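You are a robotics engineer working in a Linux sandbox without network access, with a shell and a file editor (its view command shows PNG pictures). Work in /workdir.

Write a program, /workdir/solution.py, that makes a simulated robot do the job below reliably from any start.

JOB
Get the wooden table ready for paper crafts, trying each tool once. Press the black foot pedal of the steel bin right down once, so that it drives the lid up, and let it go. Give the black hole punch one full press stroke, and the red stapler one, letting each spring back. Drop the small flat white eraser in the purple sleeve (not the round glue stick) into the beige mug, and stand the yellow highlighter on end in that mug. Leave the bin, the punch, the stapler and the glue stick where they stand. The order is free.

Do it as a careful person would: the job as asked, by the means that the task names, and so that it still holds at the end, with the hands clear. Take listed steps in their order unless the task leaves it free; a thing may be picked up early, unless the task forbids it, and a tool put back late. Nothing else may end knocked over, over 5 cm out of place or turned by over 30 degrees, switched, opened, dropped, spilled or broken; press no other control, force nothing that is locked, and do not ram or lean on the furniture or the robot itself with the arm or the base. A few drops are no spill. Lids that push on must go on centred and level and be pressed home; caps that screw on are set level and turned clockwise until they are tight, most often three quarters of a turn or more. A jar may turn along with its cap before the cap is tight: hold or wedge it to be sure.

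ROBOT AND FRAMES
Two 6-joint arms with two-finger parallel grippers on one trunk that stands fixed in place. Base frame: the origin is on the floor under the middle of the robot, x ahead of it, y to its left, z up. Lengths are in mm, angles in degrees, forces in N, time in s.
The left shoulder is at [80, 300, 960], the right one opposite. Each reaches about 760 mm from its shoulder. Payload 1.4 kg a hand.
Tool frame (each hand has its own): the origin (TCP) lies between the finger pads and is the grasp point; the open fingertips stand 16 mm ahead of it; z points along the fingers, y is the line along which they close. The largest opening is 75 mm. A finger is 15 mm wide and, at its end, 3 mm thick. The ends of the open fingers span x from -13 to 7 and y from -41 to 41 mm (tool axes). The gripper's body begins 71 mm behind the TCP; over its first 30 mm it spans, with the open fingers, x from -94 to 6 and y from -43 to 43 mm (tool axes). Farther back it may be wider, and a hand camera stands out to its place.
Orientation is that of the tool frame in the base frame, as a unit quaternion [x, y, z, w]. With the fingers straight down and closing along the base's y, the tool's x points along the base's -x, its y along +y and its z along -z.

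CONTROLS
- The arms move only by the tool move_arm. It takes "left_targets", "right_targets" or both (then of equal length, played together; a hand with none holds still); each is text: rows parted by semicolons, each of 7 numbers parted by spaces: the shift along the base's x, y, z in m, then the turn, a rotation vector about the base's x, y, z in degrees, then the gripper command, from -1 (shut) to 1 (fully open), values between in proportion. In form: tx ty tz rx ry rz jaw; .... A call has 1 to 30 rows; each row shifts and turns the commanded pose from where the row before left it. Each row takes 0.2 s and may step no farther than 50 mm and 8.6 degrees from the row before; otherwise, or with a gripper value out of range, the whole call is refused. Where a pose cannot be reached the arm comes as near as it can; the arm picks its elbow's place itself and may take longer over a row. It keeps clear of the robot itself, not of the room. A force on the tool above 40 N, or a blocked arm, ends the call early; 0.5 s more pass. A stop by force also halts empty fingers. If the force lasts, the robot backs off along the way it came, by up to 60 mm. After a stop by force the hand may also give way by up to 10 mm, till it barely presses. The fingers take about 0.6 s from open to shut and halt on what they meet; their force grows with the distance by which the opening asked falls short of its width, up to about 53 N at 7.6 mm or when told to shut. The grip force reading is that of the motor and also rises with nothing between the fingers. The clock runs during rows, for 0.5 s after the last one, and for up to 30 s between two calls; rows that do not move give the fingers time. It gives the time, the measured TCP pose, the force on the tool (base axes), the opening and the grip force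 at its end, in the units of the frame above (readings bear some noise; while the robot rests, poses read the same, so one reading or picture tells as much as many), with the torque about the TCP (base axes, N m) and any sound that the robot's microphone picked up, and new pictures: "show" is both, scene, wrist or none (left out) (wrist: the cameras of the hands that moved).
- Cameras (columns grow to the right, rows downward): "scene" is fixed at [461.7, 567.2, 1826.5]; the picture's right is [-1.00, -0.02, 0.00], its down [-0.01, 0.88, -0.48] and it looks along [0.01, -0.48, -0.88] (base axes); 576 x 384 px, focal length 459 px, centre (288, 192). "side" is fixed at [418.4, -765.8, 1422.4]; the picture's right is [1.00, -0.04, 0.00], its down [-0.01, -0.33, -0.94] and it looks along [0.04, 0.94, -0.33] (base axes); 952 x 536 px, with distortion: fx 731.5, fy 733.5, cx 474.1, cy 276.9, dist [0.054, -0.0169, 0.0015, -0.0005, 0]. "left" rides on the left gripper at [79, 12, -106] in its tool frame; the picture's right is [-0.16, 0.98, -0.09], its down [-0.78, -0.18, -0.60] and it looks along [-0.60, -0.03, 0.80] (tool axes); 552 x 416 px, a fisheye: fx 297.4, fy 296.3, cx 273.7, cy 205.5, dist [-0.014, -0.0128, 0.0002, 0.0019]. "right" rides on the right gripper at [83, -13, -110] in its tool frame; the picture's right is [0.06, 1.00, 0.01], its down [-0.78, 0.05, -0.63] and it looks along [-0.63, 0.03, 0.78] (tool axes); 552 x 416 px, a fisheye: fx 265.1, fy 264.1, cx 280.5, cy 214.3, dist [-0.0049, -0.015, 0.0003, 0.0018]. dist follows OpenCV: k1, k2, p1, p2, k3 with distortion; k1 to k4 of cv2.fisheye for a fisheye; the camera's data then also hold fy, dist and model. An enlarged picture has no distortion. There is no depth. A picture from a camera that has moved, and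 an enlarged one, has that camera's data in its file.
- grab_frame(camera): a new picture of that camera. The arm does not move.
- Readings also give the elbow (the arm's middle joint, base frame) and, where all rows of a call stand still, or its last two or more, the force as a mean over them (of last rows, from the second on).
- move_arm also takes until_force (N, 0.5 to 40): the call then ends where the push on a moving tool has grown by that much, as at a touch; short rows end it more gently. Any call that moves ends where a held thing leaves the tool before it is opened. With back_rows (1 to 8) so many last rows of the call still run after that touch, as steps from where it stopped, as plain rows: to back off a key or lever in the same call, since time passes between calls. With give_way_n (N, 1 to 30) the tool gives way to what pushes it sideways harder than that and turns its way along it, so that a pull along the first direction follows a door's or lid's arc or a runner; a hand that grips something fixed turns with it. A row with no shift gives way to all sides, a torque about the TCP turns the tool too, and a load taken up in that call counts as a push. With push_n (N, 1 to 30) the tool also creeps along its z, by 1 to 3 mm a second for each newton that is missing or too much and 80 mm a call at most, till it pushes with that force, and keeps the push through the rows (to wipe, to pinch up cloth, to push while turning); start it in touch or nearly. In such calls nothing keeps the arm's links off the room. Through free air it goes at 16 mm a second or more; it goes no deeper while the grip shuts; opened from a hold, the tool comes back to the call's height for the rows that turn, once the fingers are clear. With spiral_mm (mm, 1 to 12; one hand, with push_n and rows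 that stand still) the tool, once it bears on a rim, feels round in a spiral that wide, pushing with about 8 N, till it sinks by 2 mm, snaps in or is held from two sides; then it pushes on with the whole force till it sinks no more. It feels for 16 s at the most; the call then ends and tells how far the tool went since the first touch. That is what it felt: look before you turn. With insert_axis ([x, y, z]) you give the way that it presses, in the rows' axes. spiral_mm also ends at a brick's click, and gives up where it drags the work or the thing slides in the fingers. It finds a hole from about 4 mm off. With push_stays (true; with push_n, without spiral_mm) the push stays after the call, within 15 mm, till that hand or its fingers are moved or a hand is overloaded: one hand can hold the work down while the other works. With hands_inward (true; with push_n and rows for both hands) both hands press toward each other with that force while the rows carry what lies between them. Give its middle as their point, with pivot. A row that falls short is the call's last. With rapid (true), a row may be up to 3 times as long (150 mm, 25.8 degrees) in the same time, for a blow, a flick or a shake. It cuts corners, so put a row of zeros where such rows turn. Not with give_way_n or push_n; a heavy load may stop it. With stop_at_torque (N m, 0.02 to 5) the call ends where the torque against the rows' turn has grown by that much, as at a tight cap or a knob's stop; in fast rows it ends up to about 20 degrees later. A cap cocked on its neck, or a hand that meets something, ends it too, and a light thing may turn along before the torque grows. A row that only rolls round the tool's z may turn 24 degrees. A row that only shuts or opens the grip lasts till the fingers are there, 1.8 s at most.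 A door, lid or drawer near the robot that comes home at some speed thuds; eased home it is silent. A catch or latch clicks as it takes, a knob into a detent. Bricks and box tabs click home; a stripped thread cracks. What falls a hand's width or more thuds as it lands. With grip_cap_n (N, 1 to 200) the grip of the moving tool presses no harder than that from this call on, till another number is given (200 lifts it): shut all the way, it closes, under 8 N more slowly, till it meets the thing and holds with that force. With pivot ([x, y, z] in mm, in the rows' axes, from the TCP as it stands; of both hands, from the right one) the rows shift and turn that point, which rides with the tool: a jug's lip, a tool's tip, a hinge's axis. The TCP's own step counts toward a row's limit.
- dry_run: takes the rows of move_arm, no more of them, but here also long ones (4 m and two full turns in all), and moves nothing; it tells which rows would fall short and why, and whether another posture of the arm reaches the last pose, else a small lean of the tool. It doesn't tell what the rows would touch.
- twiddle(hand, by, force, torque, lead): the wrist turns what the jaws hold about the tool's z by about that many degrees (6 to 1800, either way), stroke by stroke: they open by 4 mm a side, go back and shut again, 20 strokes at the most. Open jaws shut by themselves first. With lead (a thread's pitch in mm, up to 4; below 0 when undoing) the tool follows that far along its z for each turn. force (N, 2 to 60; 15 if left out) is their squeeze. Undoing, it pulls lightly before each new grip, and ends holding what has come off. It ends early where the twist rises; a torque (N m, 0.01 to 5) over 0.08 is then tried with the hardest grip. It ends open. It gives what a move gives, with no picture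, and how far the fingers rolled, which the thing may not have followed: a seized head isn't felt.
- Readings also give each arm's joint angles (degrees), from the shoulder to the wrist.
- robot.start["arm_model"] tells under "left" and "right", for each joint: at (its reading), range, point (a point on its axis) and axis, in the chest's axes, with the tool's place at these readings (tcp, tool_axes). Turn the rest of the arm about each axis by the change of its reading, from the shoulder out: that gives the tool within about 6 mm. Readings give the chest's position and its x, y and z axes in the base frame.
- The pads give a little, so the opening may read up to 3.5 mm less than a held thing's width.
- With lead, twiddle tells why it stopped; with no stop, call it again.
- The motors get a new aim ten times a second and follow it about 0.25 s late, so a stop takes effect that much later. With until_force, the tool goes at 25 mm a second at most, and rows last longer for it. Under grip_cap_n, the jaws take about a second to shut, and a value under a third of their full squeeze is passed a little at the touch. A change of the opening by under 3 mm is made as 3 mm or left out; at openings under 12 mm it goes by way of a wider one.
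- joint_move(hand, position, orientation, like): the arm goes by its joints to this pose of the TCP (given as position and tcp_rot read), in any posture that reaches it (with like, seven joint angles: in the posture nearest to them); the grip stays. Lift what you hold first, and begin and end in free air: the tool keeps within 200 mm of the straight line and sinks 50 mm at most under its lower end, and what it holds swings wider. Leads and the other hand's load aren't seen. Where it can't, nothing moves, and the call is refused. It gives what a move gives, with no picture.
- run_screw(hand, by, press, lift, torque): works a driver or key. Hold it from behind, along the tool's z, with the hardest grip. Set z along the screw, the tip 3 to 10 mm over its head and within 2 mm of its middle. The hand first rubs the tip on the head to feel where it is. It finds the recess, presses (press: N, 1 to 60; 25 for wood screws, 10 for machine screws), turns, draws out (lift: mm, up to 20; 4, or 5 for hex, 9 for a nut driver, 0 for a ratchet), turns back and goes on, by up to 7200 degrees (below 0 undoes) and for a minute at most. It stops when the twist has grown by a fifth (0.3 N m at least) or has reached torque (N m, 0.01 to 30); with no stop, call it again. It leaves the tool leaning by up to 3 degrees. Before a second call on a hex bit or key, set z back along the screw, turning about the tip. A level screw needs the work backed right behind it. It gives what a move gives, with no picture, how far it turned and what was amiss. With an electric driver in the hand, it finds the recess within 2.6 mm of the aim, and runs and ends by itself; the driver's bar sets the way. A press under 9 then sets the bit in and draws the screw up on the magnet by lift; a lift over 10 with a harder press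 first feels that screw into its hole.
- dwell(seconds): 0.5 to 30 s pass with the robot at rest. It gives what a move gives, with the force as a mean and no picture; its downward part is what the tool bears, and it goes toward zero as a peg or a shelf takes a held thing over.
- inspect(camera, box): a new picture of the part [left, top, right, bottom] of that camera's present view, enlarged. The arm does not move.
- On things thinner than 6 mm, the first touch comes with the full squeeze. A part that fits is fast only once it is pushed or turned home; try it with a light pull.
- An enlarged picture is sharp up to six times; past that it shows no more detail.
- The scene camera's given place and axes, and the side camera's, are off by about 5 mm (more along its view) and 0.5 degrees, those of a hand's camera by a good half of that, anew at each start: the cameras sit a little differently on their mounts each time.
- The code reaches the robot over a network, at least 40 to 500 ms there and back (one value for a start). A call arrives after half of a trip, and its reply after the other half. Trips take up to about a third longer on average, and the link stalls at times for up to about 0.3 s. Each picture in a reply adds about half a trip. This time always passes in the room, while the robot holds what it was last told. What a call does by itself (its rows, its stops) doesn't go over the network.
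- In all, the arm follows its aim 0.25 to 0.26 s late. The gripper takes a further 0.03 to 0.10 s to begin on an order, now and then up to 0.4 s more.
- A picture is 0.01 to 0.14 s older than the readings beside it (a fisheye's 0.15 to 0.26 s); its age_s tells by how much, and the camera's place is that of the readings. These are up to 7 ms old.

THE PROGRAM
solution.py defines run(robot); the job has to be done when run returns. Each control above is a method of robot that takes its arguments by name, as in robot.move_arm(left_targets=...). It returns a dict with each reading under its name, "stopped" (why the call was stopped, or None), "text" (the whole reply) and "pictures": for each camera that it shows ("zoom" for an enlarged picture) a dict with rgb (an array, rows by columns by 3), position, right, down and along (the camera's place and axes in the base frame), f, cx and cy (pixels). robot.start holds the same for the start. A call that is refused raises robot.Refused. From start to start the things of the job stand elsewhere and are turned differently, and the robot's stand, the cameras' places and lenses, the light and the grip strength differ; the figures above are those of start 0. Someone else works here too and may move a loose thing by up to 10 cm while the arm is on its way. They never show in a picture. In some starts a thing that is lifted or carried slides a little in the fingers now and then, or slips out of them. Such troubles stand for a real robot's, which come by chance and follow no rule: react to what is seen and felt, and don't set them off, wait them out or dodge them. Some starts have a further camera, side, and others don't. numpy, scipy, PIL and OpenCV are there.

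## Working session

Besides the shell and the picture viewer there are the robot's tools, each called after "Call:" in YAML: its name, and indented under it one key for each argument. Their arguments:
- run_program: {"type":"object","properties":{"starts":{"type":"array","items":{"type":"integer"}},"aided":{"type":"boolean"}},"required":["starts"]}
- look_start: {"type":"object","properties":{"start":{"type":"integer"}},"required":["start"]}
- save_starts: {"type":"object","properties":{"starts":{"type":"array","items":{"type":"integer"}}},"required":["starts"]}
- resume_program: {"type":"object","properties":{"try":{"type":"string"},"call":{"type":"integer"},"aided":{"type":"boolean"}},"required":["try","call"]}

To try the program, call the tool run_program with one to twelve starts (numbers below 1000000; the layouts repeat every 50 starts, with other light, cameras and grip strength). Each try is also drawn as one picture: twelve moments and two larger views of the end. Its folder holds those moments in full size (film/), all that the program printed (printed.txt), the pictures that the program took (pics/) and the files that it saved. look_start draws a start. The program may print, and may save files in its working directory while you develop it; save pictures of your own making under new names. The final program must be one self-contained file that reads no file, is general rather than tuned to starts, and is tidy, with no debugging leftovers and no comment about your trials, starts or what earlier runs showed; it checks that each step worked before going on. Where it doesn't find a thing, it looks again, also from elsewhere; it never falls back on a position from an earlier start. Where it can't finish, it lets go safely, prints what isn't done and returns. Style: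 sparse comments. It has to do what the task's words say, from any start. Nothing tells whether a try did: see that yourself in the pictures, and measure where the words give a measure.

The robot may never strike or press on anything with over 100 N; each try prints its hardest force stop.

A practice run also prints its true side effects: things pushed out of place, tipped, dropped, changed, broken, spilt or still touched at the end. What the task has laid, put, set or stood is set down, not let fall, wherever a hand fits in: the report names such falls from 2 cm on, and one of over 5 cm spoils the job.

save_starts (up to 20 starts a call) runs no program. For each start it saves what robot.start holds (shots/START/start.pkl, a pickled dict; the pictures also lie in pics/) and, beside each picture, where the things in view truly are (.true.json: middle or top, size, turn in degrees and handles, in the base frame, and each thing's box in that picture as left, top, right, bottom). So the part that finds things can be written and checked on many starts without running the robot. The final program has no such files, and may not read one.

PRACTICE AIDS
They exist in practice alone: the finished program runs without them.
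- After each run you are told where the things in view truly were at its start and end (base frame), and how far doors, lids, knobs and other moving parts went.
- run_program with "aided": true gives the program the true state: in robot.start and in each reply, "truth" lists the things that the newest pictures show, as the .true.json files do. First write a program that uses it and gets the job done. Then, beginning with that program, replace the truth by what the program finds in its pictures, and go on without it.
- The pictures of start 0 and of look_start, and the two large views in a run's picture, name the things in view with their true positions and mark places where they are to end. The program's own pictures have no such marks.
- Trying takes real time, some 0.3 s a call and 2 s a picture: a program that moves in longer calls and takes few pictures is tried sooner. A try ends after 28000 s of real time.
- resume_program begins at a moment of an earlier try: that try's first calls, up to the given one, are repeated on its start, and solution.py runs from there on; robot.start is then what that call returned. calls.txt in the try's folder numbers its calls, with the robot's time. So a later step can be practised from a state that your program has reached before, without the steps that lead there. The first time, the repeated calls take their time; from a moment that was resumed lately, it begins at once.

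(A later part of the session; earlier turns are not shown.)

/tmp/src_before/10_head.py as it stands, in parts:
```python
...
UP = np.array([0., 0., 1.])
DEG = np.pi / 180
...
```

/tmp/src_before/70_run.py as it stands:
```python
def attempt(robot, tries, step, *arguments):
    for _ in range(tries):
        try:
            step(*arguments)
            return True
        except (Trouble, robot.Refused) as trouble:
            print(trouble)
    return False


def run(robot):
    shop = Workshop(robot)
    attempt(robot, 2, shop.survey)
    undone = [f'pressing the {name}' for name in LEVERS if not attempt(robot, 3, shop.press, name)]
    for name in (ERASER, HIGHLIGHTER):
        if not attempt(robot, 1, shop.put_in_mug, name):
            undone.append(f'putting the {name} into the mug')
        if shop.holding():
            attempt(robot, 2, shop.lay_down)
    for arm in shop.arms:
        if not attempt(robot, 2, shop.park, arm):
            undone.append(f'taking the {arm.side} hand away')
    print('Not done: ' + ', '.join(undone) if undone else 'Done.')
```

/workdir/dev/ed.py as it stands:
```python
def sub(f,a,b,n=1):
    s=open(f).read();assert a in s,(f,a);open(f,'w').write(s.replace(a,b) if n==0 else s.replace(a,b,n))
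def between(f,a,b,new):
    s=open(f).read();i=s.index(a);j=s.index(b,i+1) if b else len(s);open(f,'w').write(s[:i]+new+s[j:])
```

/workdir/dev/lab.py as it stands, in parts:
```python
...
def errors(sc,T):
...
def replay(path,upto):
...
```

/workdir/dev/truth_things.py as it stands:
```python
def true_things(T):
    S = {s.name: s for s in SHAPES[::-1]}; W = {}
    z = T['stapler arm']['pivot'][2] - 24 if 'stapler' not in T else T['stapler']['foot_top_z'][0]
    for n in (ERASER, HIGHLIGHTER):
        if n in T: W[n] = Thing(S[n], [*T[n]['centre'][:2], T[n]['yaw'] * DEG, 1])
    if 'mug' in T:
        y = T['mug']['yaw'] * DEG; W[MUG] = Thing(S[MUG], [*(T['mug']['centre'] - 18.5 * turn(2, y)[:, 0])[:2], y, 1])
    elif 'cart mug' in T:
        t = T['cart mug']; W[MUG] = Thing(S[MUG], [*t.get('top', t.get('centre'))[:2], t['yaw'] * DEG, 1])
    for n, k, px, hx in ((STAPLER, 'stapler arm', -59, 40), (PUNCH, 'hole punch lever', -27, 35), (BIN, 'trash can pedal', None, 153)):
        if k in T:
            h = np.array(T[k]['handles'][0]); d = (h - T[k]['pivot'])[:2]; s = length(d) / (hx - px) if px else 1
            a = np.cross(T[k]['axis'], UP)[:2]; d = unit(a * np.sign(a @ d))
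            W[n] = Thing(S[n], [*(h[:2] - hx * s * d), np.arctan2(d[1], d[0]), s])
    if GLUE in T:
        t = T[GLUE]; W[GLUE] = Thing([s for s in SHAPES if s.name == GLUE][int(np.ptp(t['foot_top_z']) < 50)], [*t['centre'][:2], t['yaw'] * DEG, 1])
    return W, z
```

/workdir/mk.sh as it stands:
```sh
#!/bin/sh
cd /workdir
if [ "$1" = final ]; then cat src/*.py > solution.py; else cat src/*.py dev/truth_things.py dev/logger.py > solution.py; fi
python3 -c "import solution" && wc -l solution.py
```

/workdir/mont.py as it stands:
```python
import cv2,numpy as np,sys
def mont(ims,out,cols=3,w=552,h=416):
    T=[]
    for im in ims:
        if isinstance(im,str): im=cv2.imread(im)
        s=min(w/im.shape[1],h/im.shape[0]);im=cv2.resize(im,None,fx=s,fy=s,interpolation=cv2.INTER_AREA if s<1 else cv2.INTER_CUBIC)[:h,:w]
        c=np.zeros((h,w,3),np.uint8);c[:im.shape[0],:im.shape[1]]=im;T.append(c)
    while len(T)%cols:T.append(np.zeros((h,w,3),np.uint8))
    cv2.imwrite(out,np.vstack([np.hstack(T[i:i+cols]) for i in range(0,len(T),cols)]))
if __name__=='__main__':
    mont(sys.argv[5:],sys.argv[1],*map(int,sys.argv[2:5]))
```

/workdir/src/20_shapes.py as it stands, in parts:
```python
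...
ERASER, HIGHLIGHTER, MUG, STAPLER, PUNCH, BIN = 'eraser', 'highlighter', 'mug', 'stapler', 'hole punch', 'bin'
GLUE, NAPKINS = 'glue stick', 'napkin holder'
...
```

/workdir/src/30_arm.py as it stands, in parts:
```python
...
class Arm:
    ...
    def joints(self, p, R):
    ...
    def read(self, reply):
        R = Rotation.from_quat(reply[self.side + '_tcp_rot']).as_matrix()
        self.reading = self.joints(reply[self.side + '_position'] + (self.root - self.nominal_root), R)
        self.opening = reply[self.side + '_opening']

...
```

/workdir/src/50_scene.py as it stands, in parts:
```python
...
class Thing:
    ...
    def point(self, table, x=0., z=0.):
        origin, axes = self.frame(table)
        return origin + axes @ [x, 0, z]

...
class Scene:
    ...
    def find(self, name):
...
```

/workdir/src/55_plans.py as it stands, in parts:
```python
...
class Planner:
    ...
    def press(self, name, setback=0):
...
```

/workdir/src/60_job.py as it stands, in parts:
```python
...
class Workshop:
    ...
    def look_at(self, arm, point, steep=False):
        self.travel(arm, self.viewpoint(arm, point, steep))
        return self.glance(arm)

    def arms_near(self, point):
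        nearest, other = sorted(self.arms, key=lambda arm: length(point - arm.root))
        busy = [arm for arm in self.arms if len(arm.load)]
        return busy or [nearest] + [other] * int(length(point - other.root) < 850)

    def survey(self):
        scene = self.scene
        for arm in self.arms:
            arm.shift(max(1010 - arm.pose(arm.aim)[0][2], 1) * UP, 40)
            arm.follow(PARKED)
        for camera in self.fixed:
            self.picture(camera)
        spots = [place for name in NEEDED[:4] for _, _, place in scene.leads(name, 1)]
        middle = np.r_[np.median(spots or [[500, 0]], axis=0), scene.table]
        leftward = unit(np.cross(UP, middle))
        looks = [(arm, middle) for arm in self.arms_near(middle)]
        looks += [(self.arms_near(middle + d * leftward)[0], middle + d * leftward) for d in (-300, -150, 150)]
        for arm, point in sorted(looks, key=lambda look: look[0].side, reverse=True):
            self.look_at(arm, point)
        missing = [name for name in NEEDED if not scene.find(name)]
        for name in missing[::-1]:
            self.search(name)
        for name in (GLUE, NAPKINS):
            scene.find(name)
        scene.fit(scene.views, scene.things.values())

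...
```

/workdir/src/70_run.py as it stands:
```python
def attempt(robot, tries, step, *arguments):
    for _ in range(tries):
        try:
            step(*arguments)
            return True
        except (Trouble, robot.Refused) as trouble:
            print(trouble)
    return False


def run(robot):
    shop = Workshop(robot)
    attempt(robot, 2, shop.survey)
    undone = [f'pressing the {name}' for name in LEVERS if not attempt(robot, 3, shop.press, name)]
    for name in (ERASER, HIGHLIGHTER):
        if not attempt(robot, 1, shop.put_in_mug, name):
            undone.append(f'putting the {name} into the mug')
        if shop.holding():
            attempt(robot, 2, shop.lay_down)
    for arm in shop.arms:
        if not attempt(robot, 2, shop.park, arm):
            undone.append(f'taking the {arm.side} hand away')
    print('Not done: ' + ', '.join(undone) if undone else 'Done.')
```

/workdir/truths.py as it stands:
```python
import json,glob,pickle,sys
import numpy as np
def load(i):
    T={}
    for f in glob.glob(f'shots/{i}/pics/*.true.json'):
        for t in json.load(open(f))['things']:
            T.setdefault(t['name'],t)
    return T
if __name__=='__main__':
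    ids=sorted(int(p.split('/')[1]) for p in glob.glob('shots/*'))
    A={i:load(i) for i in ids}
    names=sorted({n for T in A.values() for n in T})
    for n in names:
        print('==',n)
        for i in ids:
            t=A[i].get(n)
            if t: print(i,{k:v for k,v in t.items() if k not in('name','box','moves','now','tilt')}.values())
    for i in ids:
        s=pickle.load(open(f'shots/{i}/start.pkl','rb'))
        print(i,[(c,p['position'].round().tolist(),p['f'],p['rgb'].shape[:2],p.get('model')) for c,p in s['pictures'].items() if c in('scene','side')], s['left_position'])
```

```bash
cd /workdir && cat dev/lab.py dev/pics.py; grep -n "not in the hand" -B14 -A3 runs/024_start160/notes.txt | cut -c1-150; head -9 runs/024_start157/notes.txt
```

```text
import os;os.environ['OMP_NUM_THREADS']=os.environ['OPENBLAS_NUM_THREADS']='1'
import sys,glob,pickle,time,types;sys.path[:0]=['.','dev']
for _f in sorted(glob.glob('src/*.py')): exec(compile(open(_f).read(),_f,'exec'))
cv2.setNumThreads(1)
from mont import mont
from truths import load
np.set_printoptions(precision=1,suppress=True,linewidth=190)
exec(open('dev/truth_things.py').read())
def rebuild(path,upto=None):
    L=pickle.load(open(path+'/log.pkl','rb'));r=types.SimpleNamespace(start=L['start'])
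    arms=[Arm(r,s) for s in('left','right')];sc=Scene(arms)
    if L['views'][0][0]=='left': L['views']=L['views'][2:]
    for a in arms: sc.add_view(a.side,L['start']['pictures'][a.side])
    sc.forget_views()
    for e in L['views'][:upto]: feed(sc,e)
    return sc,L
def feed(sc,e):
    cam,pic,st=e[:3]
    for a,(q,o) in zip(sc.arms,st): a.reading,a.opening=q,o
    pic=dict(pic);pic['rgb']=cv2.imdecode(pic['rgb'],1);v=sc.add_view(cam,pic);v.rgb=pic['rgb'];return v
def draw(sc,v,things=None,k=1):
    im=cv2.resize(v.rgb[...,::-1],None,fx=k,fy=k,interpolation=cv2.INTER_CUBIC)
    m=cv2.resize(np.isnan(v.blind).astype(np.uint8),None,fx=k,fy=k)>0;im[m]=im[m]//2+np.uint8([60,0,0])
    for t in things or sc.things.values():
        if not sc.in_view(v,t): continue
        o=v.outline(t.shape,*t.frame(sc.table));c=v.contrast(o,sc.blind_to(v,t),3)[0]
        for u,cc in zip(v.project(o.points),c):
            if np.isfinite(cc): cv2.circle(im,tuple(((u+.5)*k-.5).round().astype(int).tolist()),k-1,(0,255,0) if cc>.5 else (255,0,255),-1)
    return im
def errors(sc,T):
    W,z=true_things(T);o=[f'z{sc.table-z:+.0f}']
    for n in NEEDED+[GLUE,NAPKINS]:
        t=sc.things.get(n)
        if t is None: o.append(n[:4]+':NONE');continue
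        vd=[sc.verdict(v,t) for v in sc.views];s=f'+{vd.count(1)}'+(f'-{vd.count(-1)}' if -1 in vd else '')
        if n in W:
            d=t.place-W[n].place;a=(d[2]/DEG+180)%360-180
            o.append(f'{n[:4]}{s}({d[0]:.0f},{d[1]:.0f},{a:.0f})'+('!!' if length(d[:2])>15 or abs(a)>8 and n!=GLUE else ''))
        else: o.append(n[:4]+s)
    return ' '.join(o)
def replay(path,upto):
    sc,L=rebuild(path,0);V=L['views'];n=max(i for i,v in enumerate(V) if not v[5])+1
    for e in V[:n]: feed(sc,e)
    for k in NEEDED+[GLUE,NAPKINS]: sc.find(k)
    sc.fit(sc.views,sc.things.values())
    for e in V[n:upto]:
        if e[4]==0: sc.forget_views()
        for k in list(sc.things):
            if k not in e[5]: del sc.things[k]
        for k in e[5]:
            if k not in sc.things: sc.find(k)
        v=feed(sc,e);sc.fit([v],sc.things.values())
    return sc,L
exec(open('dev/lab.py').read())
# usage: pics.py out cols w h run:idx,idx ...
ims=[]
for a in sys.argv[5:]:
    p,ix=a.split(':');L=pickle.load(open('runs/'+p+'/log.pkl','rb'))
    if ix=='?': print(p,[(i,v[0][:2]+('z' if 'dist' not in v[1] and v[1]['f']>900 else '')) for i,v in enumerate(L['views'])]);continue
    for i in map(int,ix.split(',')):
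        im=cv2.imdecode(L['views'][i][1]['rgb'],1)[...,::-1];w,h=int(sys.argv[3]),int(sys.argv[4]);k=min(w/im.shape[1],h/im.shape[0])
        im=cv2.resize(im,None,fx=k,fy=k,interpolation=cv2.INTER_AREA if k<1 else cv2.INTER_CUBIC)[:h,:w];c=np.zeros((h,w,3),np.uint8);c[:im.shape[0],:im.shape[1]]=im
        cv2.putText(c,f'{p}:{i}',(3,14),0,.45,(0,255,255),1);ims.append(c)
if ims:
    n=int(sys.argv[2]);ims+=[ims[0]*0]*(-len(ims)%n)
    cv2.imwrite('view/'+sys.argv[1]+'.png',np.vstack([np.hstack(ims[i:i+n]) for i in range(0,len(ims),n)]))
80-[106|24]    at [-0.6 -1.   2.8] rot 1 lag 1 aimz 7 open 37.8 [5.3, -2.0, 2.0] 
81-[107|24]    at [-2.7 -0.7 52.2] rot 1 lag 1 aimz -4 open 37.8 [-7.2, -0.1, -4.2] 
82-[110|25] shows eraser True
83-[110|25] on floor [ -0.1  -1.9 340. ] true [ -1.4  -2.7 341. ] eye [-62.4  -4.6 261.3]
84-[115|27] in place highlighter True {'sta': 1, 'hig': 2, 'mug': 1, 'hol': 1, 'bin': 1, 'glu': 1, 'nap': 1} err(-1,1,0,-0)
85-[115|27] plan highlighter left cost 93 tilt 30 bank 0 30 True [  38.5   23.1  102.9   40.7  -27.2 -117.3]
86-[116|27]    at [-6.3  4.3 24.5] rot 1 lag 1 aimz -3 open 44.9 [0.2, -0.5, 2.5] 
87-[117|27]    at [ 1.1 -0.1 -0.8] rot 1 lag 1 aimz -4 open 44.9 [-0.9, -0.5, 0.8] 
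88-[118|27]    at [ 1.   0.2 -1.1] rot 1 lag 1 aimz -5 open 44.9 [0.4, 0.6, 2.5] 
89-[120|28]       truth highlighter [524.0, 468.0, 903.0] -> [506.0, 405.0, 902.0] -74.0 162
90-[120|28]    at [ 1.6  0.2 -1.4] rot 1 lag 1 aimz -5 open 0.0 [0.5, 1.5, 4.6] 
91-[121|28]    at [ 2.4  3.4 -0.6] rot 2 lag 2 aimz -6 open 44.9 [-0.2, 1.3, 1.8] 
92-[122|28]    at [-14.7   3.9  47.8] rot 1 lag 1 aimz 10 open 45.1 [0.6, -0.4, -2.8] 
93-[127|31] find highlighter [506.1 403.3   5.    1. ] err(-1,0,0,-1)
94:[127|31] TROUBLE the highlighter is not in the hand
95-[131|33] in place highlighter True {'sta': 1, 'mug': 1, 'hol': 1, 'bin': 1, 'glu': 1, 'nap': 1, 'hig': 2} err(-1,-0,0,-1)
96-[131|33] plan highlighter left cost 44 tilt 22 bank -10 20 True [ 33.   38.   74.8  63.6 -22.  -72.4]
97-[132|33]    at [-7.3 -0.1 25. ] rot 1 lag 1 aimz -3 open 45.1 [-0.5, 0.4, 2.1] 
[22|7] find stapler [ 502.2 -190.7    2.2    1. ] err(1,3,3,-0)
[22|7] find highlighter [463.6 237.5   4.8   1. ] err(1,-3,1,0)
[22|7] find eraser [427.1 -17.7   5.7   1. ] err(3,-1,1,1)
[22|7] find mug [554.3  26.3   0.6   1. ] err(2,-1,-1,2)
[22|7] find hole punch [ 645.1 -112.1    3.3    1. ] err(-3,-1,1,-1)
[22|7] find bin [ 707.8 -363.9    3.9    1. ] err(-1,0,0,-0)
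[22|7] find glue stick False 
[22|7] find napkin holder False 
[27|9] in place bin True {'sta': 0, 'hig': 1, 'era': 0, 'mug': 1, 'hol': 0, 'bin': 2} err(-1,-0,0,-0)
```

```bash
cd /workdir && cat > /tmp/a.py <<'E'
exec(open('dev/lab.py').read())
for upto in (11,14,16):
    sc,L=replay('runs/024_start163',upto)
    a=sc.arms[1];print(upto,a.offsets/DEG,a.root-a.nominal_root,a.reading/DEG,errors(sc,L['truth'] if 0 else L['views'][upto-1][3]))
    p=Planner(sc).press(PUNCH);print(p.cost,p.arm.side,p.arm.joints(p.thing.point(sc.table)+p.offsets,p.turns)/DEG)
E
python3 /tmp/a.py; python3 dev/pics.py a 3 500 380 024_start157:2,3,4,5,6,9
```

```text
11 [ 0.7  1.8 -0.3  3.9 -0.1  3.1] [ 11.4 -11.1   0.9] [18.  50.2 31.1 52.4  2.8 83.6] z+0 stap+0(1,-6,-0) high+0(3,-4,-1) eras+0(1,-4,-0) mug+0(2,-5,-0) hole+0(0,-7,0) bin+0(1,-8,-1) glue+0-1(2,-7,-126) napk+0
76.5031149968149 right [[ 18.5  48.4  37.7  54.    2.8 101.7]
 [ 18.7  54.1  37.3  48.7   2.7 101.8]
 [ 18.7  52.9  42.8  44.4   2.7 101.8]]
14 [ 1.   2.4 -0.2  3.8  0.1  3. ] [ 10.6 -12.6   5.1] [18.2 47.9 37.2 50.6  2.7 98.4] z-1 stap+1(2,-6,-0) high+0(3,-5,-1) eras+0(2,-4,-0) mug+0(2,-5,-0) hole+1(0,-7,0) bin+1(1,-7,-1) glue+1(2,-8,-130) napk+0
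76.53167047302563 right [[ 18.7  48.3  39.1  52.6   2.8 101.7]
 [ 18.8  54.3  38.2  47.6   2.7 101.8]
 [ 18.8  53.2  43.4  43.5   2.7 101.8]]
16 [ 1.2  2.5 -0.1  3.7 -0.   2.9] [ 10.1 -13.2   6.9] [17.9 51.8 40.1 42.1  2.7 99. ] z-1 stap+1(2,-6,-0) high+0(3,-5,-1) eras+0(2,-4,-0) mug+0(2,-5,-0) hole+1(0,-7,0) bin+0(1,-7,-1) glue+1(1,-8,-132) napk+0-1
76.54528453131351 right [[ 18.7  48.3  39.8  52.    2.8 101.7]
 [ 18.9  54.4  38.6  47.1   2.7 101.8]
 [ 18.9  53.3  43.7  43.    2.7 101.8]]
```

View /workdir/view/a.png

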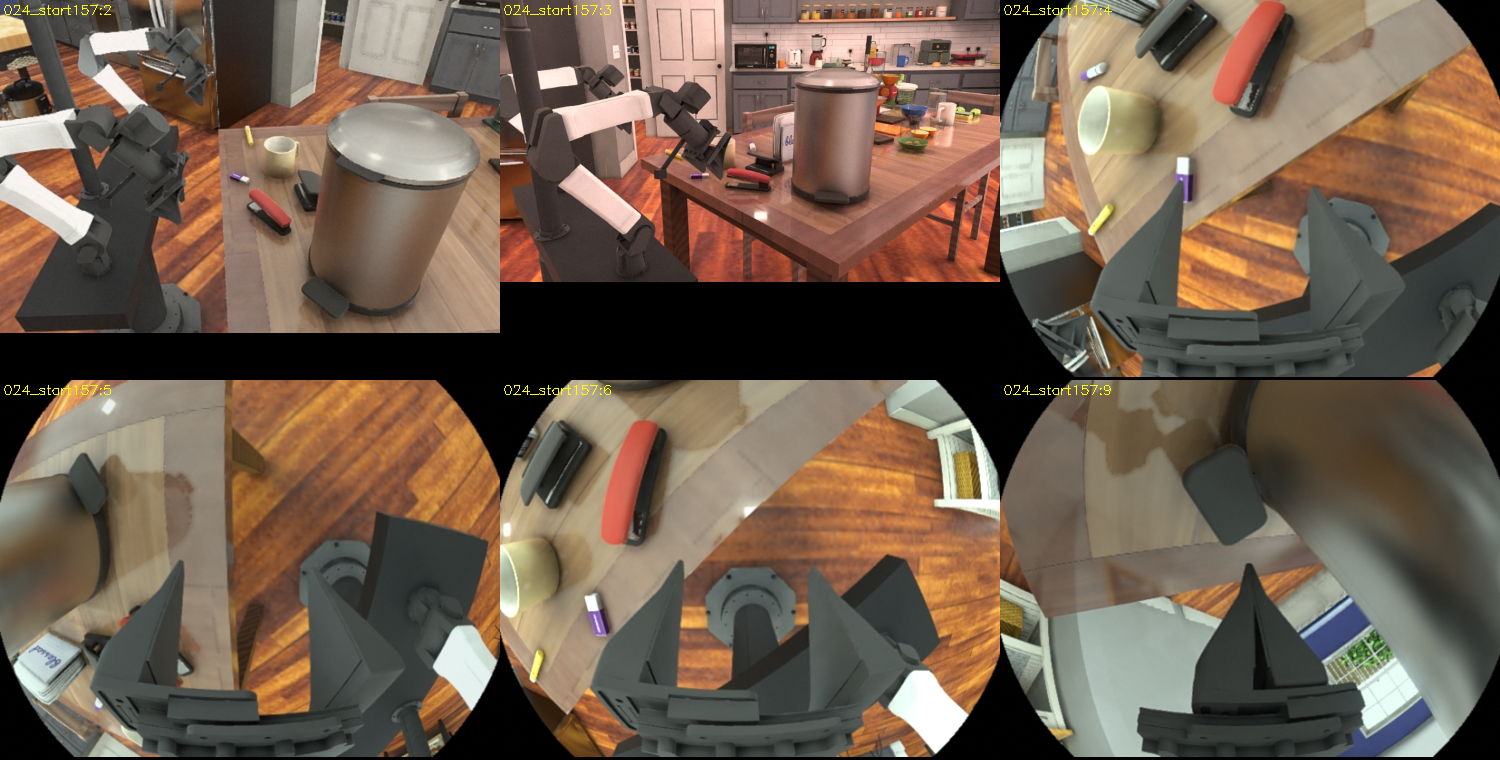

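```bash
cd /workdir && python3 - <<'E'
exec(open('/workdir/dev/ed.py').read())
f='src/60_job.py'
sub(f,"""        for name in (GLUE, NAPKINS):
            scene.find(name)
""","""        for name, d in ((GLUE, 100), (NAPKINS, 0)):
            if not scene.find(name):
                beyond = middle + 180 * np.cross(leftward, UP) + d * leftward
                self.look_at(self.arms_near(beyond)[0], beyond)
                scene.find(name)
""")
sub('src/70_run.py',"attempt(robot, 3, shop.press","attempt(robot, 4, shop.press")
E
./mk.sh; grep -c "napkin holder False" runs/024_*/notes.txt | tr '\n' ' '
```

```text
1566 solution.py
runs/024_start151/notes.txt:0 runs/024_start152/notes.txt:0 runs/024_start154/notes.txt:0 runs/024_start155/notes.txt:0 runs/024_start156/notes.txt:0 runs/024_start157/notes.txt:1 runs/024_start158/notes.txt:0 runs/024_start159/notes.txt:0 runs/024_start160/notes.txt:0 runs/024_start161/notes.txt:0 runs/024_start162/notes.txt:0 runs/024_start163/notes.txt:0 
```

Call:
run_program:
  starts: [207,165,166,167,168,169,171,172,174,175,176,177]
  aided: true

```text
start 207: the program ran to its end; ended at 223 s after 144 calls; force stops 0; side effects: none; picture: runs/025_start207/film.png
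truly, at the start (base frame, mm): trash can pedal middle [596.0, -463.0, 946.0], turned to -0.0 degrees (shut 0.0, open 6.0); hole punch lever middle [637.0, -112.0, 964.0], turned to -0.0 degrees (shut 0.0, open 16.0); stapler arm middle [503.0, -194.0, 949.0], turned to -0.0 degrees (shut 0.0, open 9.0); eraser middle [424.0, -17.0, 912.0], turned -34.0 degrees; cart mug top [553.0, 28.0, 912.0], turned 34.0 degrees; highlighter middle [463.0, 241.0, 915.0], turned -85.0 degrees; stapler middle [502.0, -193.0, 923.0], turned -52.0 degrees; mug middle [568.0, 38.0, 957.0], turned 34.0 degrees; hole punch middle [647.0, -111.0, 925.0], turned -81.0 degrees; trash can middle [709.0, -364.0, 1079.0], turned -49.0 degrees
truly, at the end (base frame, mm): trash can pedal middle [596.0, -463.0, 946.0], turned to -0.0 degrees (shut 0.0, open 6.0); hole punch lever middle [637.0, -112.0, 964.0], turned to -0.0 degrees (shut 0.0, open 16.0); stapler arm middle [503.0, -194.0, 949.0], turned to -0.0 degrees (shut 0.0, open 9.0); eraser middle [554.0, 26.0, 917.0], turned -2.0 degrees; cart mug top [553.0, 28.0, 912.0], turned 34.0 degrees; highlighter middle [545.0, 51.0, 973.0], turned -64.0 degrees; stapler middle [502.0, -193.0, 923.0], turned -52.0 degrees; mug middle [568.0, 38.0, 957.0], turned 34.0 degrees; trash can middle [709.0, -364.0, 1079.0], turned -49.0 degrees; hole punch middle [648.0, -111.0, 925.0], turned -81.0 degrees
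truly, parts that move: trash can pedal turns from 0 (shut) to 6 (open) degrees: -0 at the start, -0 to 6.5 on the way, -0 at the end; hole punch lever turns from 0 (shut) to 16 (open) degrees: -0 at the start, -0 to 16 on the way, -0 at the end; stapler arm turns from 0 (shut) to 9 (open) degrees: -0 at the start, -0 to 9 on the way, -0 at the end; trash can lid turns from 0 (shut) to 94 (open) degrees: -0 at the start, -0 to 25.3 on the way, -0 at the end
Done.

start 165: the program ran to its end; ended at 218 s after 156 calls; force stops 0; side effects: none; picture: runs/025_start165/film.png
truly, at the start (base frame, mm): trash can pedal middle [483.0, -360.0, 949.0], turned to -0.0 degrees (shut 0.0, open 6.0); hole punch lever middle [605.0, -33.0, 966.0], turned to -0.0 degrees (shut 0.0, open 16.0); stapler arm middle [443.0, -78.0, 948.0], turned to -0.0 degrees (shut 0.0, open 9.0); eraser middle [496.0, 52.0, 916.0], turned -108.0 degrees; cart mug top [568.0, 118.0, 915.0], turned 38.0 degrees; highlighter middle [535.0, 249.0, 918.0], turned 73.0 degrees; mug middle [582.0, 129.0, 960.0], turned 38.0 degrees; trash can middle [605.0, -274.0, 1082.0], turned -55.0 degrees; stapler middle [443.0, -77.0, 925.0], turned -87.0 degrees; glue stick middle [711.0, 150.0, 959.0], turned 109.0 degrees
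truly, at the end (base frame, mm): trash can pedal middle [483.0, -360.0, 949.0], turned to -0.0 degrees (shut 0.0, open 6.0); hole punch lever middle [605.0, -33.0, 966.0], turned to -0.0 degrees (shut 0.0, open 16.0); stapler arm middle [443.0, -78.0, 948.0], turned to -0.0 degrees (shut 0.0, open 9.0); eraser middle [561.0, 99.0, 927.0], turned -24.0 degrees; cart mug top [568.0, 118.0, 915.0], turned 38.0 degrees; highlighter middle [562.0, 123.0, 976.0], turned 7.0 degrees; stapler middle [443.0, -77.0, 925.0], turned -87.0 degrees; trash can middle [605.0, -274.0, 1082.0], turned -55.0 degrees; mug middle [582.0, 129.0, 960.0], turned 38.0 degrees; trash can lid middle [604.0, -274.0, 1273.0], turned to -0.0 degrees (shut 0.0, open 94.0); hole punch middle [614.0, -38.0, 928.0], turned -123.0 degrees
truly, parts that move: trash can pedal turns from 0 (shut) to 6 (open) degrees: -0 at the start, -0 to 6.5 on the way, -0 at the end; hole punch lever turns from 0 (shut) to 16 (open) degrees: -0 at the start, -0 to 16 on the way, -0 at the end; stapler arm turns from 0 (shut) to 9 (open) degrees: -0 at the start, -0 to 9 on the way, -0 at the end; trash can lid turns from 0 (shut) to 94 (open) degrees: -0 at the start, -0 to 16.5 on the way, -0 at the end
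Done.

start 166: the program ran to its end; ended at 265 s after 161 calls; force stops 0; side effects: none; picture: runs/025_start166/film.png
truly, at the start (base frame, mm): trash can pedal middle [649.0, -38.0, 939.0], turned to -0.0 degrees (shut 0.0, open 6.0); hole punch lever middle [680.0, 160.0, 954.0], turned to -0.0 degrees (shut 0.0, open 16.0); stapler arm middle [532.0, 73.0, 942.0], turned to -0.0 degrees (shut 0.0, open 9.0); eraser middle [472.0, 252.0, 906.0], turned 156.0 degrees; cart mug top [568.0, 275.0, 905.0], turned 64.0 degrees; highlighter middle [449.0, 422.0, 909.0], turned 21.0 degrees; mug middle [576.0, 291.0, 950.0], turned 64.0 degrees; stapler middle [531.0, 75.0, 917.0], turned -53.0 degrees; hole punch middle [688.0, 165.0, 918.0], turned -59.0 degrees
truly, at the end (base frame, mm): trash can pedal middle [649.0, -38.0, 939.0], turned to -0.0 degrees (shut 0.0, open 6.0); hole punch lever middle [680.0, 160.0, 954.0], turned to -0.0 degrees (shut 0.0, open 16.0); stapler arm middle [532.0, 74.0, 942.0], turned to -0.0 degrees (shut 0.0, open 9.0); eraser middle [560.0, 266.0, 911.0], turned 168.0 degrees; cart mug top [568.0, 275.0, 905.0], turned 64.0 degrees; highlighter middle [578.0, 291.0, 966.0], turned 41.0 degrees; mug middle [576.0, 291.0, 950.0], turned 64.0 degrees; stapler middle [531.0, 75.0, 917.0], turned -53.0 degrees
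truly, parts that move: trash can pedal turns from 0 (shut) to 6 (open) degrees: -0 at the start, -0 to 6.5 on the way, -0 at the end; hole punch lever turns from 0 (shut) to 16 (open) degrees: -0 at the start, -0 to 16 on the way, -0 at the end; stapler arm turns from 0 (shut) to 9 (open) degrees: -0 at the start, -0 to 9 on the way, -0 at the end; trash can lid turns from 0 (shut) to 94 (open) degrees: -0 at the start, -0 to 10.9 on the way, -0 at the end
Done.

start 167: the program ran to its end; ended at 309 s after 175 calls; force stops 0; side effects: none; picture: runs/025_start167/film.png
truly, at the start (base frame, mm): trash can pedal middle [519.0, -279.0, 930.0], turned to -0.0 degrees (shut 0.0, open 6.0); hole punch lever middle [661.0, -9.0, 945.0], turned to -0.0 degrees (shut 0.0, open 16.0); stapler arm middle [487.0, -63.0, 934.0], turned to -0.0 degrees (shut 0.0, open 9.0); eraser middle [458.0, 77.0, 897.0], turned -118.0 degrees; cart mug top [514.0, 189.0, 896.0], turned -44.0 degrees; highlighter middle [507.0, 388.0, 900.0], turned -171.0 degrees; mug middle [527.0, 176.0, 941.0], turned -44.0 degrees; stapler middle [488.0, -62.0, 908.0], turned -141.0 degrees; trash can middle [654.0, -214.0, 1064.0], turned -64.0 degrees
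truly, at the end (base frame, mm): trash can pedal middle [519.0, -279.0, 930.0], turned to -0.0 degrees (shut 0.0, open 6.0); hole punch lever middle [661.0, -9.0, 945.0], turned to -0.0 degrees (shut 0.0, open 16.0); stapler arm middle [487.0, -63.0, 934.0], turned to -0.0 degrees (shut 0.0, open 9.0); eraser middle [516.0, 182.0, 902.0], turned -101.0 degrees; cart mug top [514.0, 189.0, 896.0], turned -44.0 degrees; highlighter middle [483.0, 190.0, 957.0], turned 4.0 degrees; mug middle [528.0, 176.0, 941.0], turned -44.0 degrees; stapler middle [488.0, -62.0, 908.0], turned -141.0 degrees; trash can middle [654.0, -214.0, 1064.0], turned -64.0 degrees; trash can lid middle [653.0, -215.0, 1254.0], turned to -0.0 degrees (shut 0.0, open 94.0)
truly, parts that move: trash can pedal turns from 0 (shut) to 6 (open) degrees: -0 at the start, -0 to 6.5 on the way, -0 at the end; hole punch lever turns from 0 (shut) to 16 (open) degrees: -0 at the start, -0 to 16 on the way, -0 at the end; stapler arm turns from 0 (shut) to 9 (open) degrees: -0 at the start, -0 to 9 on the way, -0 at the end; trash can lid turns from 0 (shut) to 94 (open) degrees: -0 at the start, -0 to 22.8 on the way, -0 at the end
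Done.

start 168: the program ran to its end; ended at 234 s after 140 calls; force stops 0; side effects: none; picture: runs/025_start168/film.png
truly, at the start (base frame, mm): trash can pedal middle [484.0, -293.0, 949.0], turned to -0.0 degrees (shut 0.0, open 6.0); hole punch lever middle [608.0, -20.0, 965.0], turned to -0.0 degrees (shut 0.0, open 16.0); stapler arm middle [446.0, -85.0, 949.0], turned to -0.0 degrees (shut 0.0, open 9.0); eraser middle [390.0, 56.0, 916.0], turned 100.0 degrees; cart mug top [541.0, 131.0, 915.0], turned -112.0 degrees; highlighter middle [508.0, 218.0, 918.0], turned 37.0 degrees; mug middle [534.0, 114.0, 960.0], turned -112.0 degrees; stapler middle [446.0, -84.0, 925.0], turned -88.0 degrees; trash can middle [624.0, -239.0, 1082.0], turned -69.0 degrees
truly, at the end (base frame, mm): trash can pedal middle [484.0, -293.0, 949.0], turned to -0.0 degrees (shut 0.0, open 6.0); hole punch lever middle [608.0, -20.0, 965.0], turned to -0.0 degrees (shut 0.0, open 16.0); stapler arm middle [446.0, -85.0, 949.0], turned to -0.0 degrees (shut 0.0, open 9.0); eraser middle [550.0, 127.0, 921.0], turned 161.0 degrees; cart mug top [541.0, 131.0, 915.0], turned -112.0 degrees; highlighter middle [539.0, 133.0, 966.0], turned 46.0 degrees; stapler middle [446.0, -84.0, 925.0], turned -88.0 degrees; mug middle [534.0, 114.0, 960.0], turned -112.0 degrees; trash can middle [624.0, -239.0, 1082.0], turned -69.0 degrees; trash can lid middle [623.0, -240.0, 1273.0], turned to -0.0 degrees (shut 0.0, open 94.0)
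truly, parts that move: trash can pedal turns from 0 (shut) to 6 (open) degrees: -0 at the start, -0 to 6.5 on the way, -0 at the end; hole punch lever turns from 0 (shut) to 16 (open) degrees: -0 at the start, -0 to 16 on the way, -0 at the end; stapler arm turns from 0 (shut) to 9 (open) degrees: -0 at the start, -0 to 9 on the way, -0 at the end; trash can lid turns from 0 (shut) to 94 (open) degrees: -0 at the start, -0 to 14.1 on the way, -0 at the end
Done.

start 169: the program ran to its end; ended at 223 s after 141 calls; force stops 0; side effects: none; picture: runs/025_start169/film.png
truly, at the start (base frame, mm): trash can pedal middle [556.0, -254.0, 938.0], turned to -0.0 degrees (shut 0.0, open 6.0); hole punch lever middle [684.0, 31.0, 957.0], turned to -0.0 degrees (shut 0.0, open 16.0); stapler arm middle [520.0, -38.0, 941.0], turned to -0.0 degrees (shut 0.0, open 9.0); eraser middle [481.0, 111.0, 905.0], turned 6.0 degrees; cart mug top [642.0, 227.0, 904.0], turned 54.0 degrees; highlighter middle [580.0, 350.0, 908.0], turned 64.0 degrees; stapler middle [521.0, -37.0, 916.0], turned -127.0 degrees; mug middle [653.0, 242.0, 949.0], turned 54.0 degrees; trash can middle [692.0, -191.0, 1072.0], turned -65.0 degrees
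truly, at the end (base frame, mm): trash can pedal middle [556.0, -254.0, 938.0], turned to -0.0 degrees (shut 0.0, open 6.0); hole punch lever middle [684.0, 31.0, 957.0], turned to -0.0 degrees (shut 0.0, open 16.0); stapler arm middle [520.0, -38.0, 941.0], turned to -0.0 degrees (shut 0.0, open 9.0); eraser middle [653.0, 227.0, 910.0], turned -7.0 degrees; cart mug top [642.0, 227.0, 904.0], turned 54.0 degrees; highlighter middle [648.0, 204.0, 965.0], turned -76.0 degrees; stapler middle [521.0, -37.0, 916.0], turned -127.0 degrees; mug middle [653.0, 242.0, 949.0], turned 54.0 degrees; trash can middle [692.0, -191.0, 1072.0], turned -65.0 degrees
truly, parts that move: trash can pedal turns from 0 (shut) to 6 (open) degrees: -0 at the start, -0 to 6.5 on the way, -0 at the end; hole punch lever turns from 0 (shut) to 16 (open) degrees: -0 at the start, -0 to 16 on the way, -0 at the end; stapler arm turns from 0 (shut) to 9 (open) degrees: -0 at the start, -0 to 9 on the way, -0 at the end; trash can lid turns from 0 (shut) to 94 (open) degrees: -0 at the start, -0 to 29.6 on the way, -0 at the end
Done.

start 171: the program ran to its end; ended at 273 s after 142 calls; force stops 0; side effects: none; picture: runs/025_start171/film.png
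truly, at the start (base frame, mm): trash can pedal middle [519.0, -279.0, 935.0], turned to -0.0 degrees (shut 0.0, open 6.0); hole punch lever middle [598.0, -131.0, 952.0], turned to -0.0 degrees (shut 0.0, open 16.0); stapler arm middle [453.0, -201.0, 935.0], turned to -0.0 degrees (shut 0.0, open 9.0); eraser middle [428.0, -25.0, 902.0], turned 117.0 degrees; cart mug top [484.0, 72.0, 901.0], turned 4.0 degrees; highlighter middle [478.0, 241.0, 905.0], turned -111.0 degrees; mug middle [502.0, 74.0, 946.0], turned 4.0 degrees; stapler middle [453.0, -199.0, 911.0], turned -78.0 degrees; trash can middle [632.0, -377.0, 1069.0], turned -131.0 degrees
truly, at the end (base frame, mm): trash can pedal middle [519.0, -279.0, 935.0], turned to -0.0 degrees (shut 0.0, open 6.0); hole punch lever middle [598.0, -131.0, 952.0], turned to -0.0 degrees (shut 0.0, open 16.0); stapler arm middle [453.0, -201.0, 935.0], turned to -0.0 degrees (shut 0.0, open 9.0); eraser middle [487.0, 71.0, 907.0], turned 175.0 degrees; cart mug top [484.0, 72.0, 901.0], turned 4.0 degrees; highlighter middle [482.0, 73.0, 952.0], turned 75.0 degrees; stapler middle [453.0, -199.0, 911.0], turned -78.0 degrees; mug middle [502.0, 74.0, 946.0], turned 4.0 degrees; trash can middle [632.0, -377.0, 1069.0], turned -131.0 degrees; hole punch middle [607.0, -136.0, 914.0], turned -121.0 degrees; trash can lid middle [632.0, -377.0, 1259.0], turned to -0.0 degrees (shut 0.0, open 94.0)
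truly, parts that move: trash can pedal turns from 0 (shut) to 6 (open) degrees: -0 at the start, -0 to 6.5 on the way, -0 at the end; hole punch lever turns from 0 (shut) to 16 (open) degrees: -0 at the start, -0 to 16 on the way, -0 at the end; stapler arm turns from 0 (shut) to 9 (open) degrees: -0 at the start, -0 to 9 on the way, -0 at the end; trash can lid turns from 0 (shut) to 94 (open) degrees: -0 at the start, -0 to 28.1 on the way, -0 at the end
Done.

start 172: the program ran to its end; ended at 308 s after 163 calls; force stops 0; side effects: none; picture: runs/025_start172/film.png
truly, at the start (base frame, mm): trash can pedal middle [551.0, -278.0, 933.0], turned to -0.0 degrees (shut 0.0, open 6.0); hole punch lever middle [737.0, -51.0, 950.0], turned to -0.0 degrees (shut 0.0, open 16.0); stapler arm middle [588.0, -80.0, 938.0], turned to -0.0 degrees (shut 0.0, open 9.0); eraser middle [548.0, 45.0, 900.0], turned 129.0 degrees; cart mug top [618.0, 180.0, 899.0], turned -4.0 degrees; highlighter middle [718.0, 308.0, 903.0], turned -16.0 degrees; mug middle [636.0, 178.0, 944.0], turned -4.0 degrees; stapler middle [589.0, -79.0, 911.0], turned -147.0 degrees; trash can middle [692.0, -330.0, 1066.0], turned -110.0 degrees; hole punch middle [746.0, -47.0, 912.0], turned -71.0 degrees
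truly, at the end (base frame, mm): trash can pedal middle [551.0, -278.0, 933.0], turned to -0.0 degrees (shut 0.0, open 6.0); hole punch lever middle [737.0, -50.0, 950.0], turned to -0.0 degrees (shut 0.0, open 16.0); stapler arm middle [588.0, -80.0, 938.0], turned to -0.0 degrees (shut 0.0, open 9.0); eraser middle [617.0, 178.0, 905.0], turned 166.0 degrees; cart mug top [618.0, 180.0, 899.0], turned -4.0 degrees; highlighter middle [612.0, 202.0, 960.0], turned -37.0 degrees; mug middle [636.0, 178.0, 944.0], turned -4.0 degrees; stapler middle [589.0, -79.0, 911.0], turned -147.0 degrees; trash can middle [692.0, -330.0, 1066.0], turned -110.0 degrees
truly, parts that move: trash can pedal turns from 0 (shut) to 6 (open) degrees: -0 at the start, -0 to 6.5 on the way, -0 at the end; hole punch lever turns from 0 (shut) to 16 (open) degrees: -0 at the start, -0 to 16 on the way, -0 at the end; stapler arm turns from 0 (shut) to 9 (open) degrees: -0 at the start, -0 to 9 on the way, -0 at the end; trash can lid turns from 0 (shut) to 94 (open) degrees: -0 at the start, -0 to 19.6 on the way, -0 at the end
Done.

start 174: the program ran to its end; ended at 324 s after 152 calls; force stops 0; side effects: none; picture: runs/025_start174/film.png
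truly, at the start (base frame, mm): trash can pedal middle [520.0, -301.0, 933.0], turned to -0.0 degrees (shut 0.0, open 6.0); hole punch lever middle [661.0, 54.0, 951.0], turned to -0.0 degrees (shut 0.0, open 16.0); stapler arm middle [490.0, -28.0, 937.0], turned to -0.0 degrees (shut 0.0, open 9.0); eraser middle [442.0, 98.0, 899.0], turned -78.0 degrees; cart mug top [547.0, 188.0, 899.0], turned 83.0 degrees; highlighter middle [479.0, 368.0, 902.0], turned 68.0 degrees; mug middle [550.0, 206.0, 944.0], turned 83.0 degrees; stapler middle [490.0, -26.0, 911.0], turned -103.0 degrees; trash can middle [663.0, -255.0, 1066.0], turned -72.0 degrees; hole punch middle [671.0, 54.0, 912.0], turned -92.0 degrees
truly, at the end (base frame, mm): trash can pedal middle [520.0, -301.0, 933.0], turned to -0.0 degrees (shut 0.0, open 6.0); hole punch lever middle [661.0, 54.0, 951.0], turned to -0.0 degrees (shut 0.0, open 16.0); stapler arm middle [490.0, -28.0, 937.0], turned to -0.0 degrees (shut 0.0, open 9.0); eraser middle [545.0, 180.0, 904.0], turned -3.0 degrees; cart mug top [547.0, 188.0, 899.0], turned 83.0 degrees; highlighter middle [557.0, 203.0, 960.0], turned 35.0 degrees; mug middle [550.0, 206.0, 944.0], turned 83.0 degrees; stapler middle [490.0, -26.0, 911.0], turned -103.0 degrees; trash can middle [663.0, -255.0, 1066.0], turned -72.0 degrees; trash can lid middle [662.0, -256.0, 1257.0], turned to -0.0 degrees (shut 0.0, open 94.0)
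truly, parts that move: trash can pedal turns from 0 (shut) to 6 (open) degrees: -0 at the start, -0 to 6.5 on the way, -0 at the end; hole punch lever turns from 0 (shut) to 16 (open) degrees: -0 at the start, -0 to 16 on the way, -0 at the end; stapler arm turns from 0 (shut) to 9 (open) degrees: -0 at the start, -0 to 9 on the way, -0 at the end; trash can lid turns from 0 (shut) to 94 (open) degrees: -0 at the start, -0 to 15.3 on the way, -0 at the end
Done.

start 175: the program ran to its end; ended at 486 s after 291 calls; force stops 0; side effects: none; picture: runs/025_start175/film.png
truly, at the start (base frame, mm): trash can pedal middle [620.0, -123.0, 933.0], turned to -0.0 degrees (shut 0.0, open 6.0); hole punch lever middle [626.0, 31.0, 948.0], turned to -0.0 degrees (shut 0.0, open 16.0); stapler arm middle [494.0, -26.0, 938.0], turned to -0.0 degrees (shut 0.0, open 9.0); eraser middle [411.0, 135.0, 900.0], turned -94.0 degrees; cart mug top [537.0, 177.0, 899.0], turned 17.0 degrees; highlighter middle [557.0, 371.0, 902.0], turned 170.0 degrees; mug middle [554.0, 182.0, 944.0], turned 17.0 degrees; stapler middle [494.0, -24.0, 911.0], turned -85.0 degrees; trash can middle [703.0, -248.0, 1066.0], turned -146.0 degrees; hole punch middle [636.0, 29.0, 912.0], turned -102.0 degrees
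truly, at the end (base frame, mm): trash can pedal middle [620.0, -124.0, 933.0], turned to -0.0 degrees (shut 0.0, open 6.0); hole punch lever middle [626.0, 31.0, 948.0], turned to -0.0 degrees (shut 0.0, open 16.0); stapler arm middle [494.0, -26.0, 938.0], turned to -0.0 degrees (shut 0.0, open 9.0); eraser middle [542.0, 179.0, 905.0], turned -22.0 degrees; cart mug top [537.0, 177.0, 899.0], turned 17.0 degrees; highlighter middle [536.0, 159.0, 960.0], turned -65.0 degrees; mug middle [554.0, 182.0, 944.0], turned 17.0 degrees; stapler middle [494.0, -24.0, 911.0], turned -85.0 degrees; trash can middle [703.0, -248.0, 1066.0], turned -146.0 degrees
truly, parts that move: trash can pedal turns from 0 (shut) to 6 (open) degrees: -0 at the start, -0 to 6.5 on the way, -0 at the end; hole punch lever turns from 0 (shut) to 16 (open) degrees: -0 at the start, -0 to 16 on the way, -0 at the end; stapler arm turns from 0 (shut) to 9 (open) degrees: -0 at the start, -0 to 9 on the way, -0 at the end; trash can lid turns from 0 (shut) to 94 (open) degrees: -0 at the start, -0 to 36.9 on the way, -0 at the end
the eraser is not in the hand
the eraser is not in the hand
the eraser is not in the hand
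the eraser is not in the hand
the eraser is not in the hand
the eraser is not in the hand
Done.

start 176: the program ran to its end; ended at 230 s after 135 calls; force stops 0; side effects: none; picture: runs/025_start176/film.png
truly, at the start (base frame, mm): trash can pedal middle [684.0, -456.0, 945.0], turned to -0.0 degrees (shut 0.0, open 6.0); hole punch lever middle [807.0, -114.0, 962.0], turned to -0.0 degrees (shut 0.0, open 16.0); stapler arm middle [651.0, -179.0, 947.0], turned to -0.0 degrees (shut 0.0, open 9.0); eraser middle [593.0, -82.0, 912.0], turned -177.0 degrees; cart mug top [716.0, 20.0, 911.0], turned -10.0 degrees; highlighter middle [698.0, 244.0, 915.0], turned -43.0 degrees; mug middle [734.0, 17.0, 956.0], turned -10.0 degrees
truly, at the end (base frame, mm): trash can pedal middle [684.0, -456.0, 945.0], turned to -0.0 degrees (shut 0.0, open 6.0); hole punch lever middle [807.0, -114.0, 962.0], turned to -0.0 degrees (shut 0.0, open 16.0); stapler arm middle [651.0, -180.0, 947.0], turned to -0.0 degrees (shut 0.0, open 9.0); eraser middle [724.0, 5.0, 917.0], turned -153.0 degrees; cart mug top [716.0, 20.0, 911.0], turned -10.0 degrees; highlighter middle [712.0, 27.0, 972.0], turned -52.0 degrees; stapler middle [652.0, -178.0, 922.0], turned -105.0 degrees
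truly, parts that move: trash can pedal turns from 0 (shut) to 6 (open) degrees: -0 at the start, -0 to 6.5 on the way, -0 at the end; hole punch lever turns from 0 (shut) to 16 (open) degrees: -0 at the start, -0 to 16 on the way, -0 at the end; stapler arm turns from 0 (shut) to 9 (open) degrees: -0 at the start, -0 to 9 on the way, -0 at the end; trash can lid turns from 0 (shut) to 94 (open) degrees: -0 at the start, -0 to 17.4 on the way, -0 at the end
Done.

start 177: the program ran to its end; ended at 277 s after 142 calls; force stops 0; side effects: none; picture: runs/025_start177/film.png
truly, at the start (base frame, mm): trash can pedal middle [557.0, -317.0, 941.0], turned to -0.0 degrees (shut 0.0, open 6.0); hole punch lever middle [639.0, -42.0, 958.0], turned to -0.0 degrees (shut 0.0, open 16.0); stapler arm middle [492.0, -106.0, 944.0], turned to -0.0 degrees (shut 0.0, open 9.0); eraser middle [416.0, 12.0, 908.0], turned 88.0 degrees; cart mug top [515.0, 92.0, 907.0], turned 25.0 degrees; highlighter middle [410.0, 164.0, 910.0], turned -98.0 degrees; stapler middle [492.0, -105.0, 918.0], turned -90.0 degrees; mug middle [531.0, 99.0, 952.0], turned 25.0 degrees; trash can middle [703.0, -352.0, 1074.0], turned -104.0 degrees; hole punch middle [648.0, -38.0, 920.0], turned -68.0 degrees
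truly, at the end (base frame, mm): trash can pedal middle [557.0, -317.0, 941.0], turned to -0.0 degrees (shut 0.0, open 6.0); hole punch lever middle [639.0, -42.0, 958.0], turned to -0.0 degrees (shut 0.0, open 16.0); stapler arm middle [492.0, -106.0, 944.0], turned to -0.0 degrees (shut 0.0, open 9.0); eraser middle [522.0, 90.0, 913.0], turned 175.0 degrees; cart mug top [515.0, 92.0, 907.0], turned 25.0 degrees; highlighter middle [505.0, 119.0, 968.0], turned -64.0 degrees; stapler middle [492.0, -105.0, 918.0], turned -90.0 degrees; mug middle [531.0, 99.0, 952.0], turned 25.0 degrees; trash can middle [703.0, -352.0, 1074.0], turned -104.0 degrees
truly, parts that move: trash can pedal turns from 0 (shut) to 6 (open) degrees: -0 at the start, -0 to 6.5 on the way, -0 at the end; hole punch lever turns from 0 (shut) to 16 (open) degrees: -0 at the start, -0 to 16 on the way, -0 at the end; stapler arm turns from 0 (shut) to 9 (open) degrees: -0 at the start, -0 to 9 on the way, -0 at the end; trash can lid turns from 0 (shut) to 94 (open) degrees: -0 at the start, -0 to 24.1 on the way, -0 at the end
Done.
```

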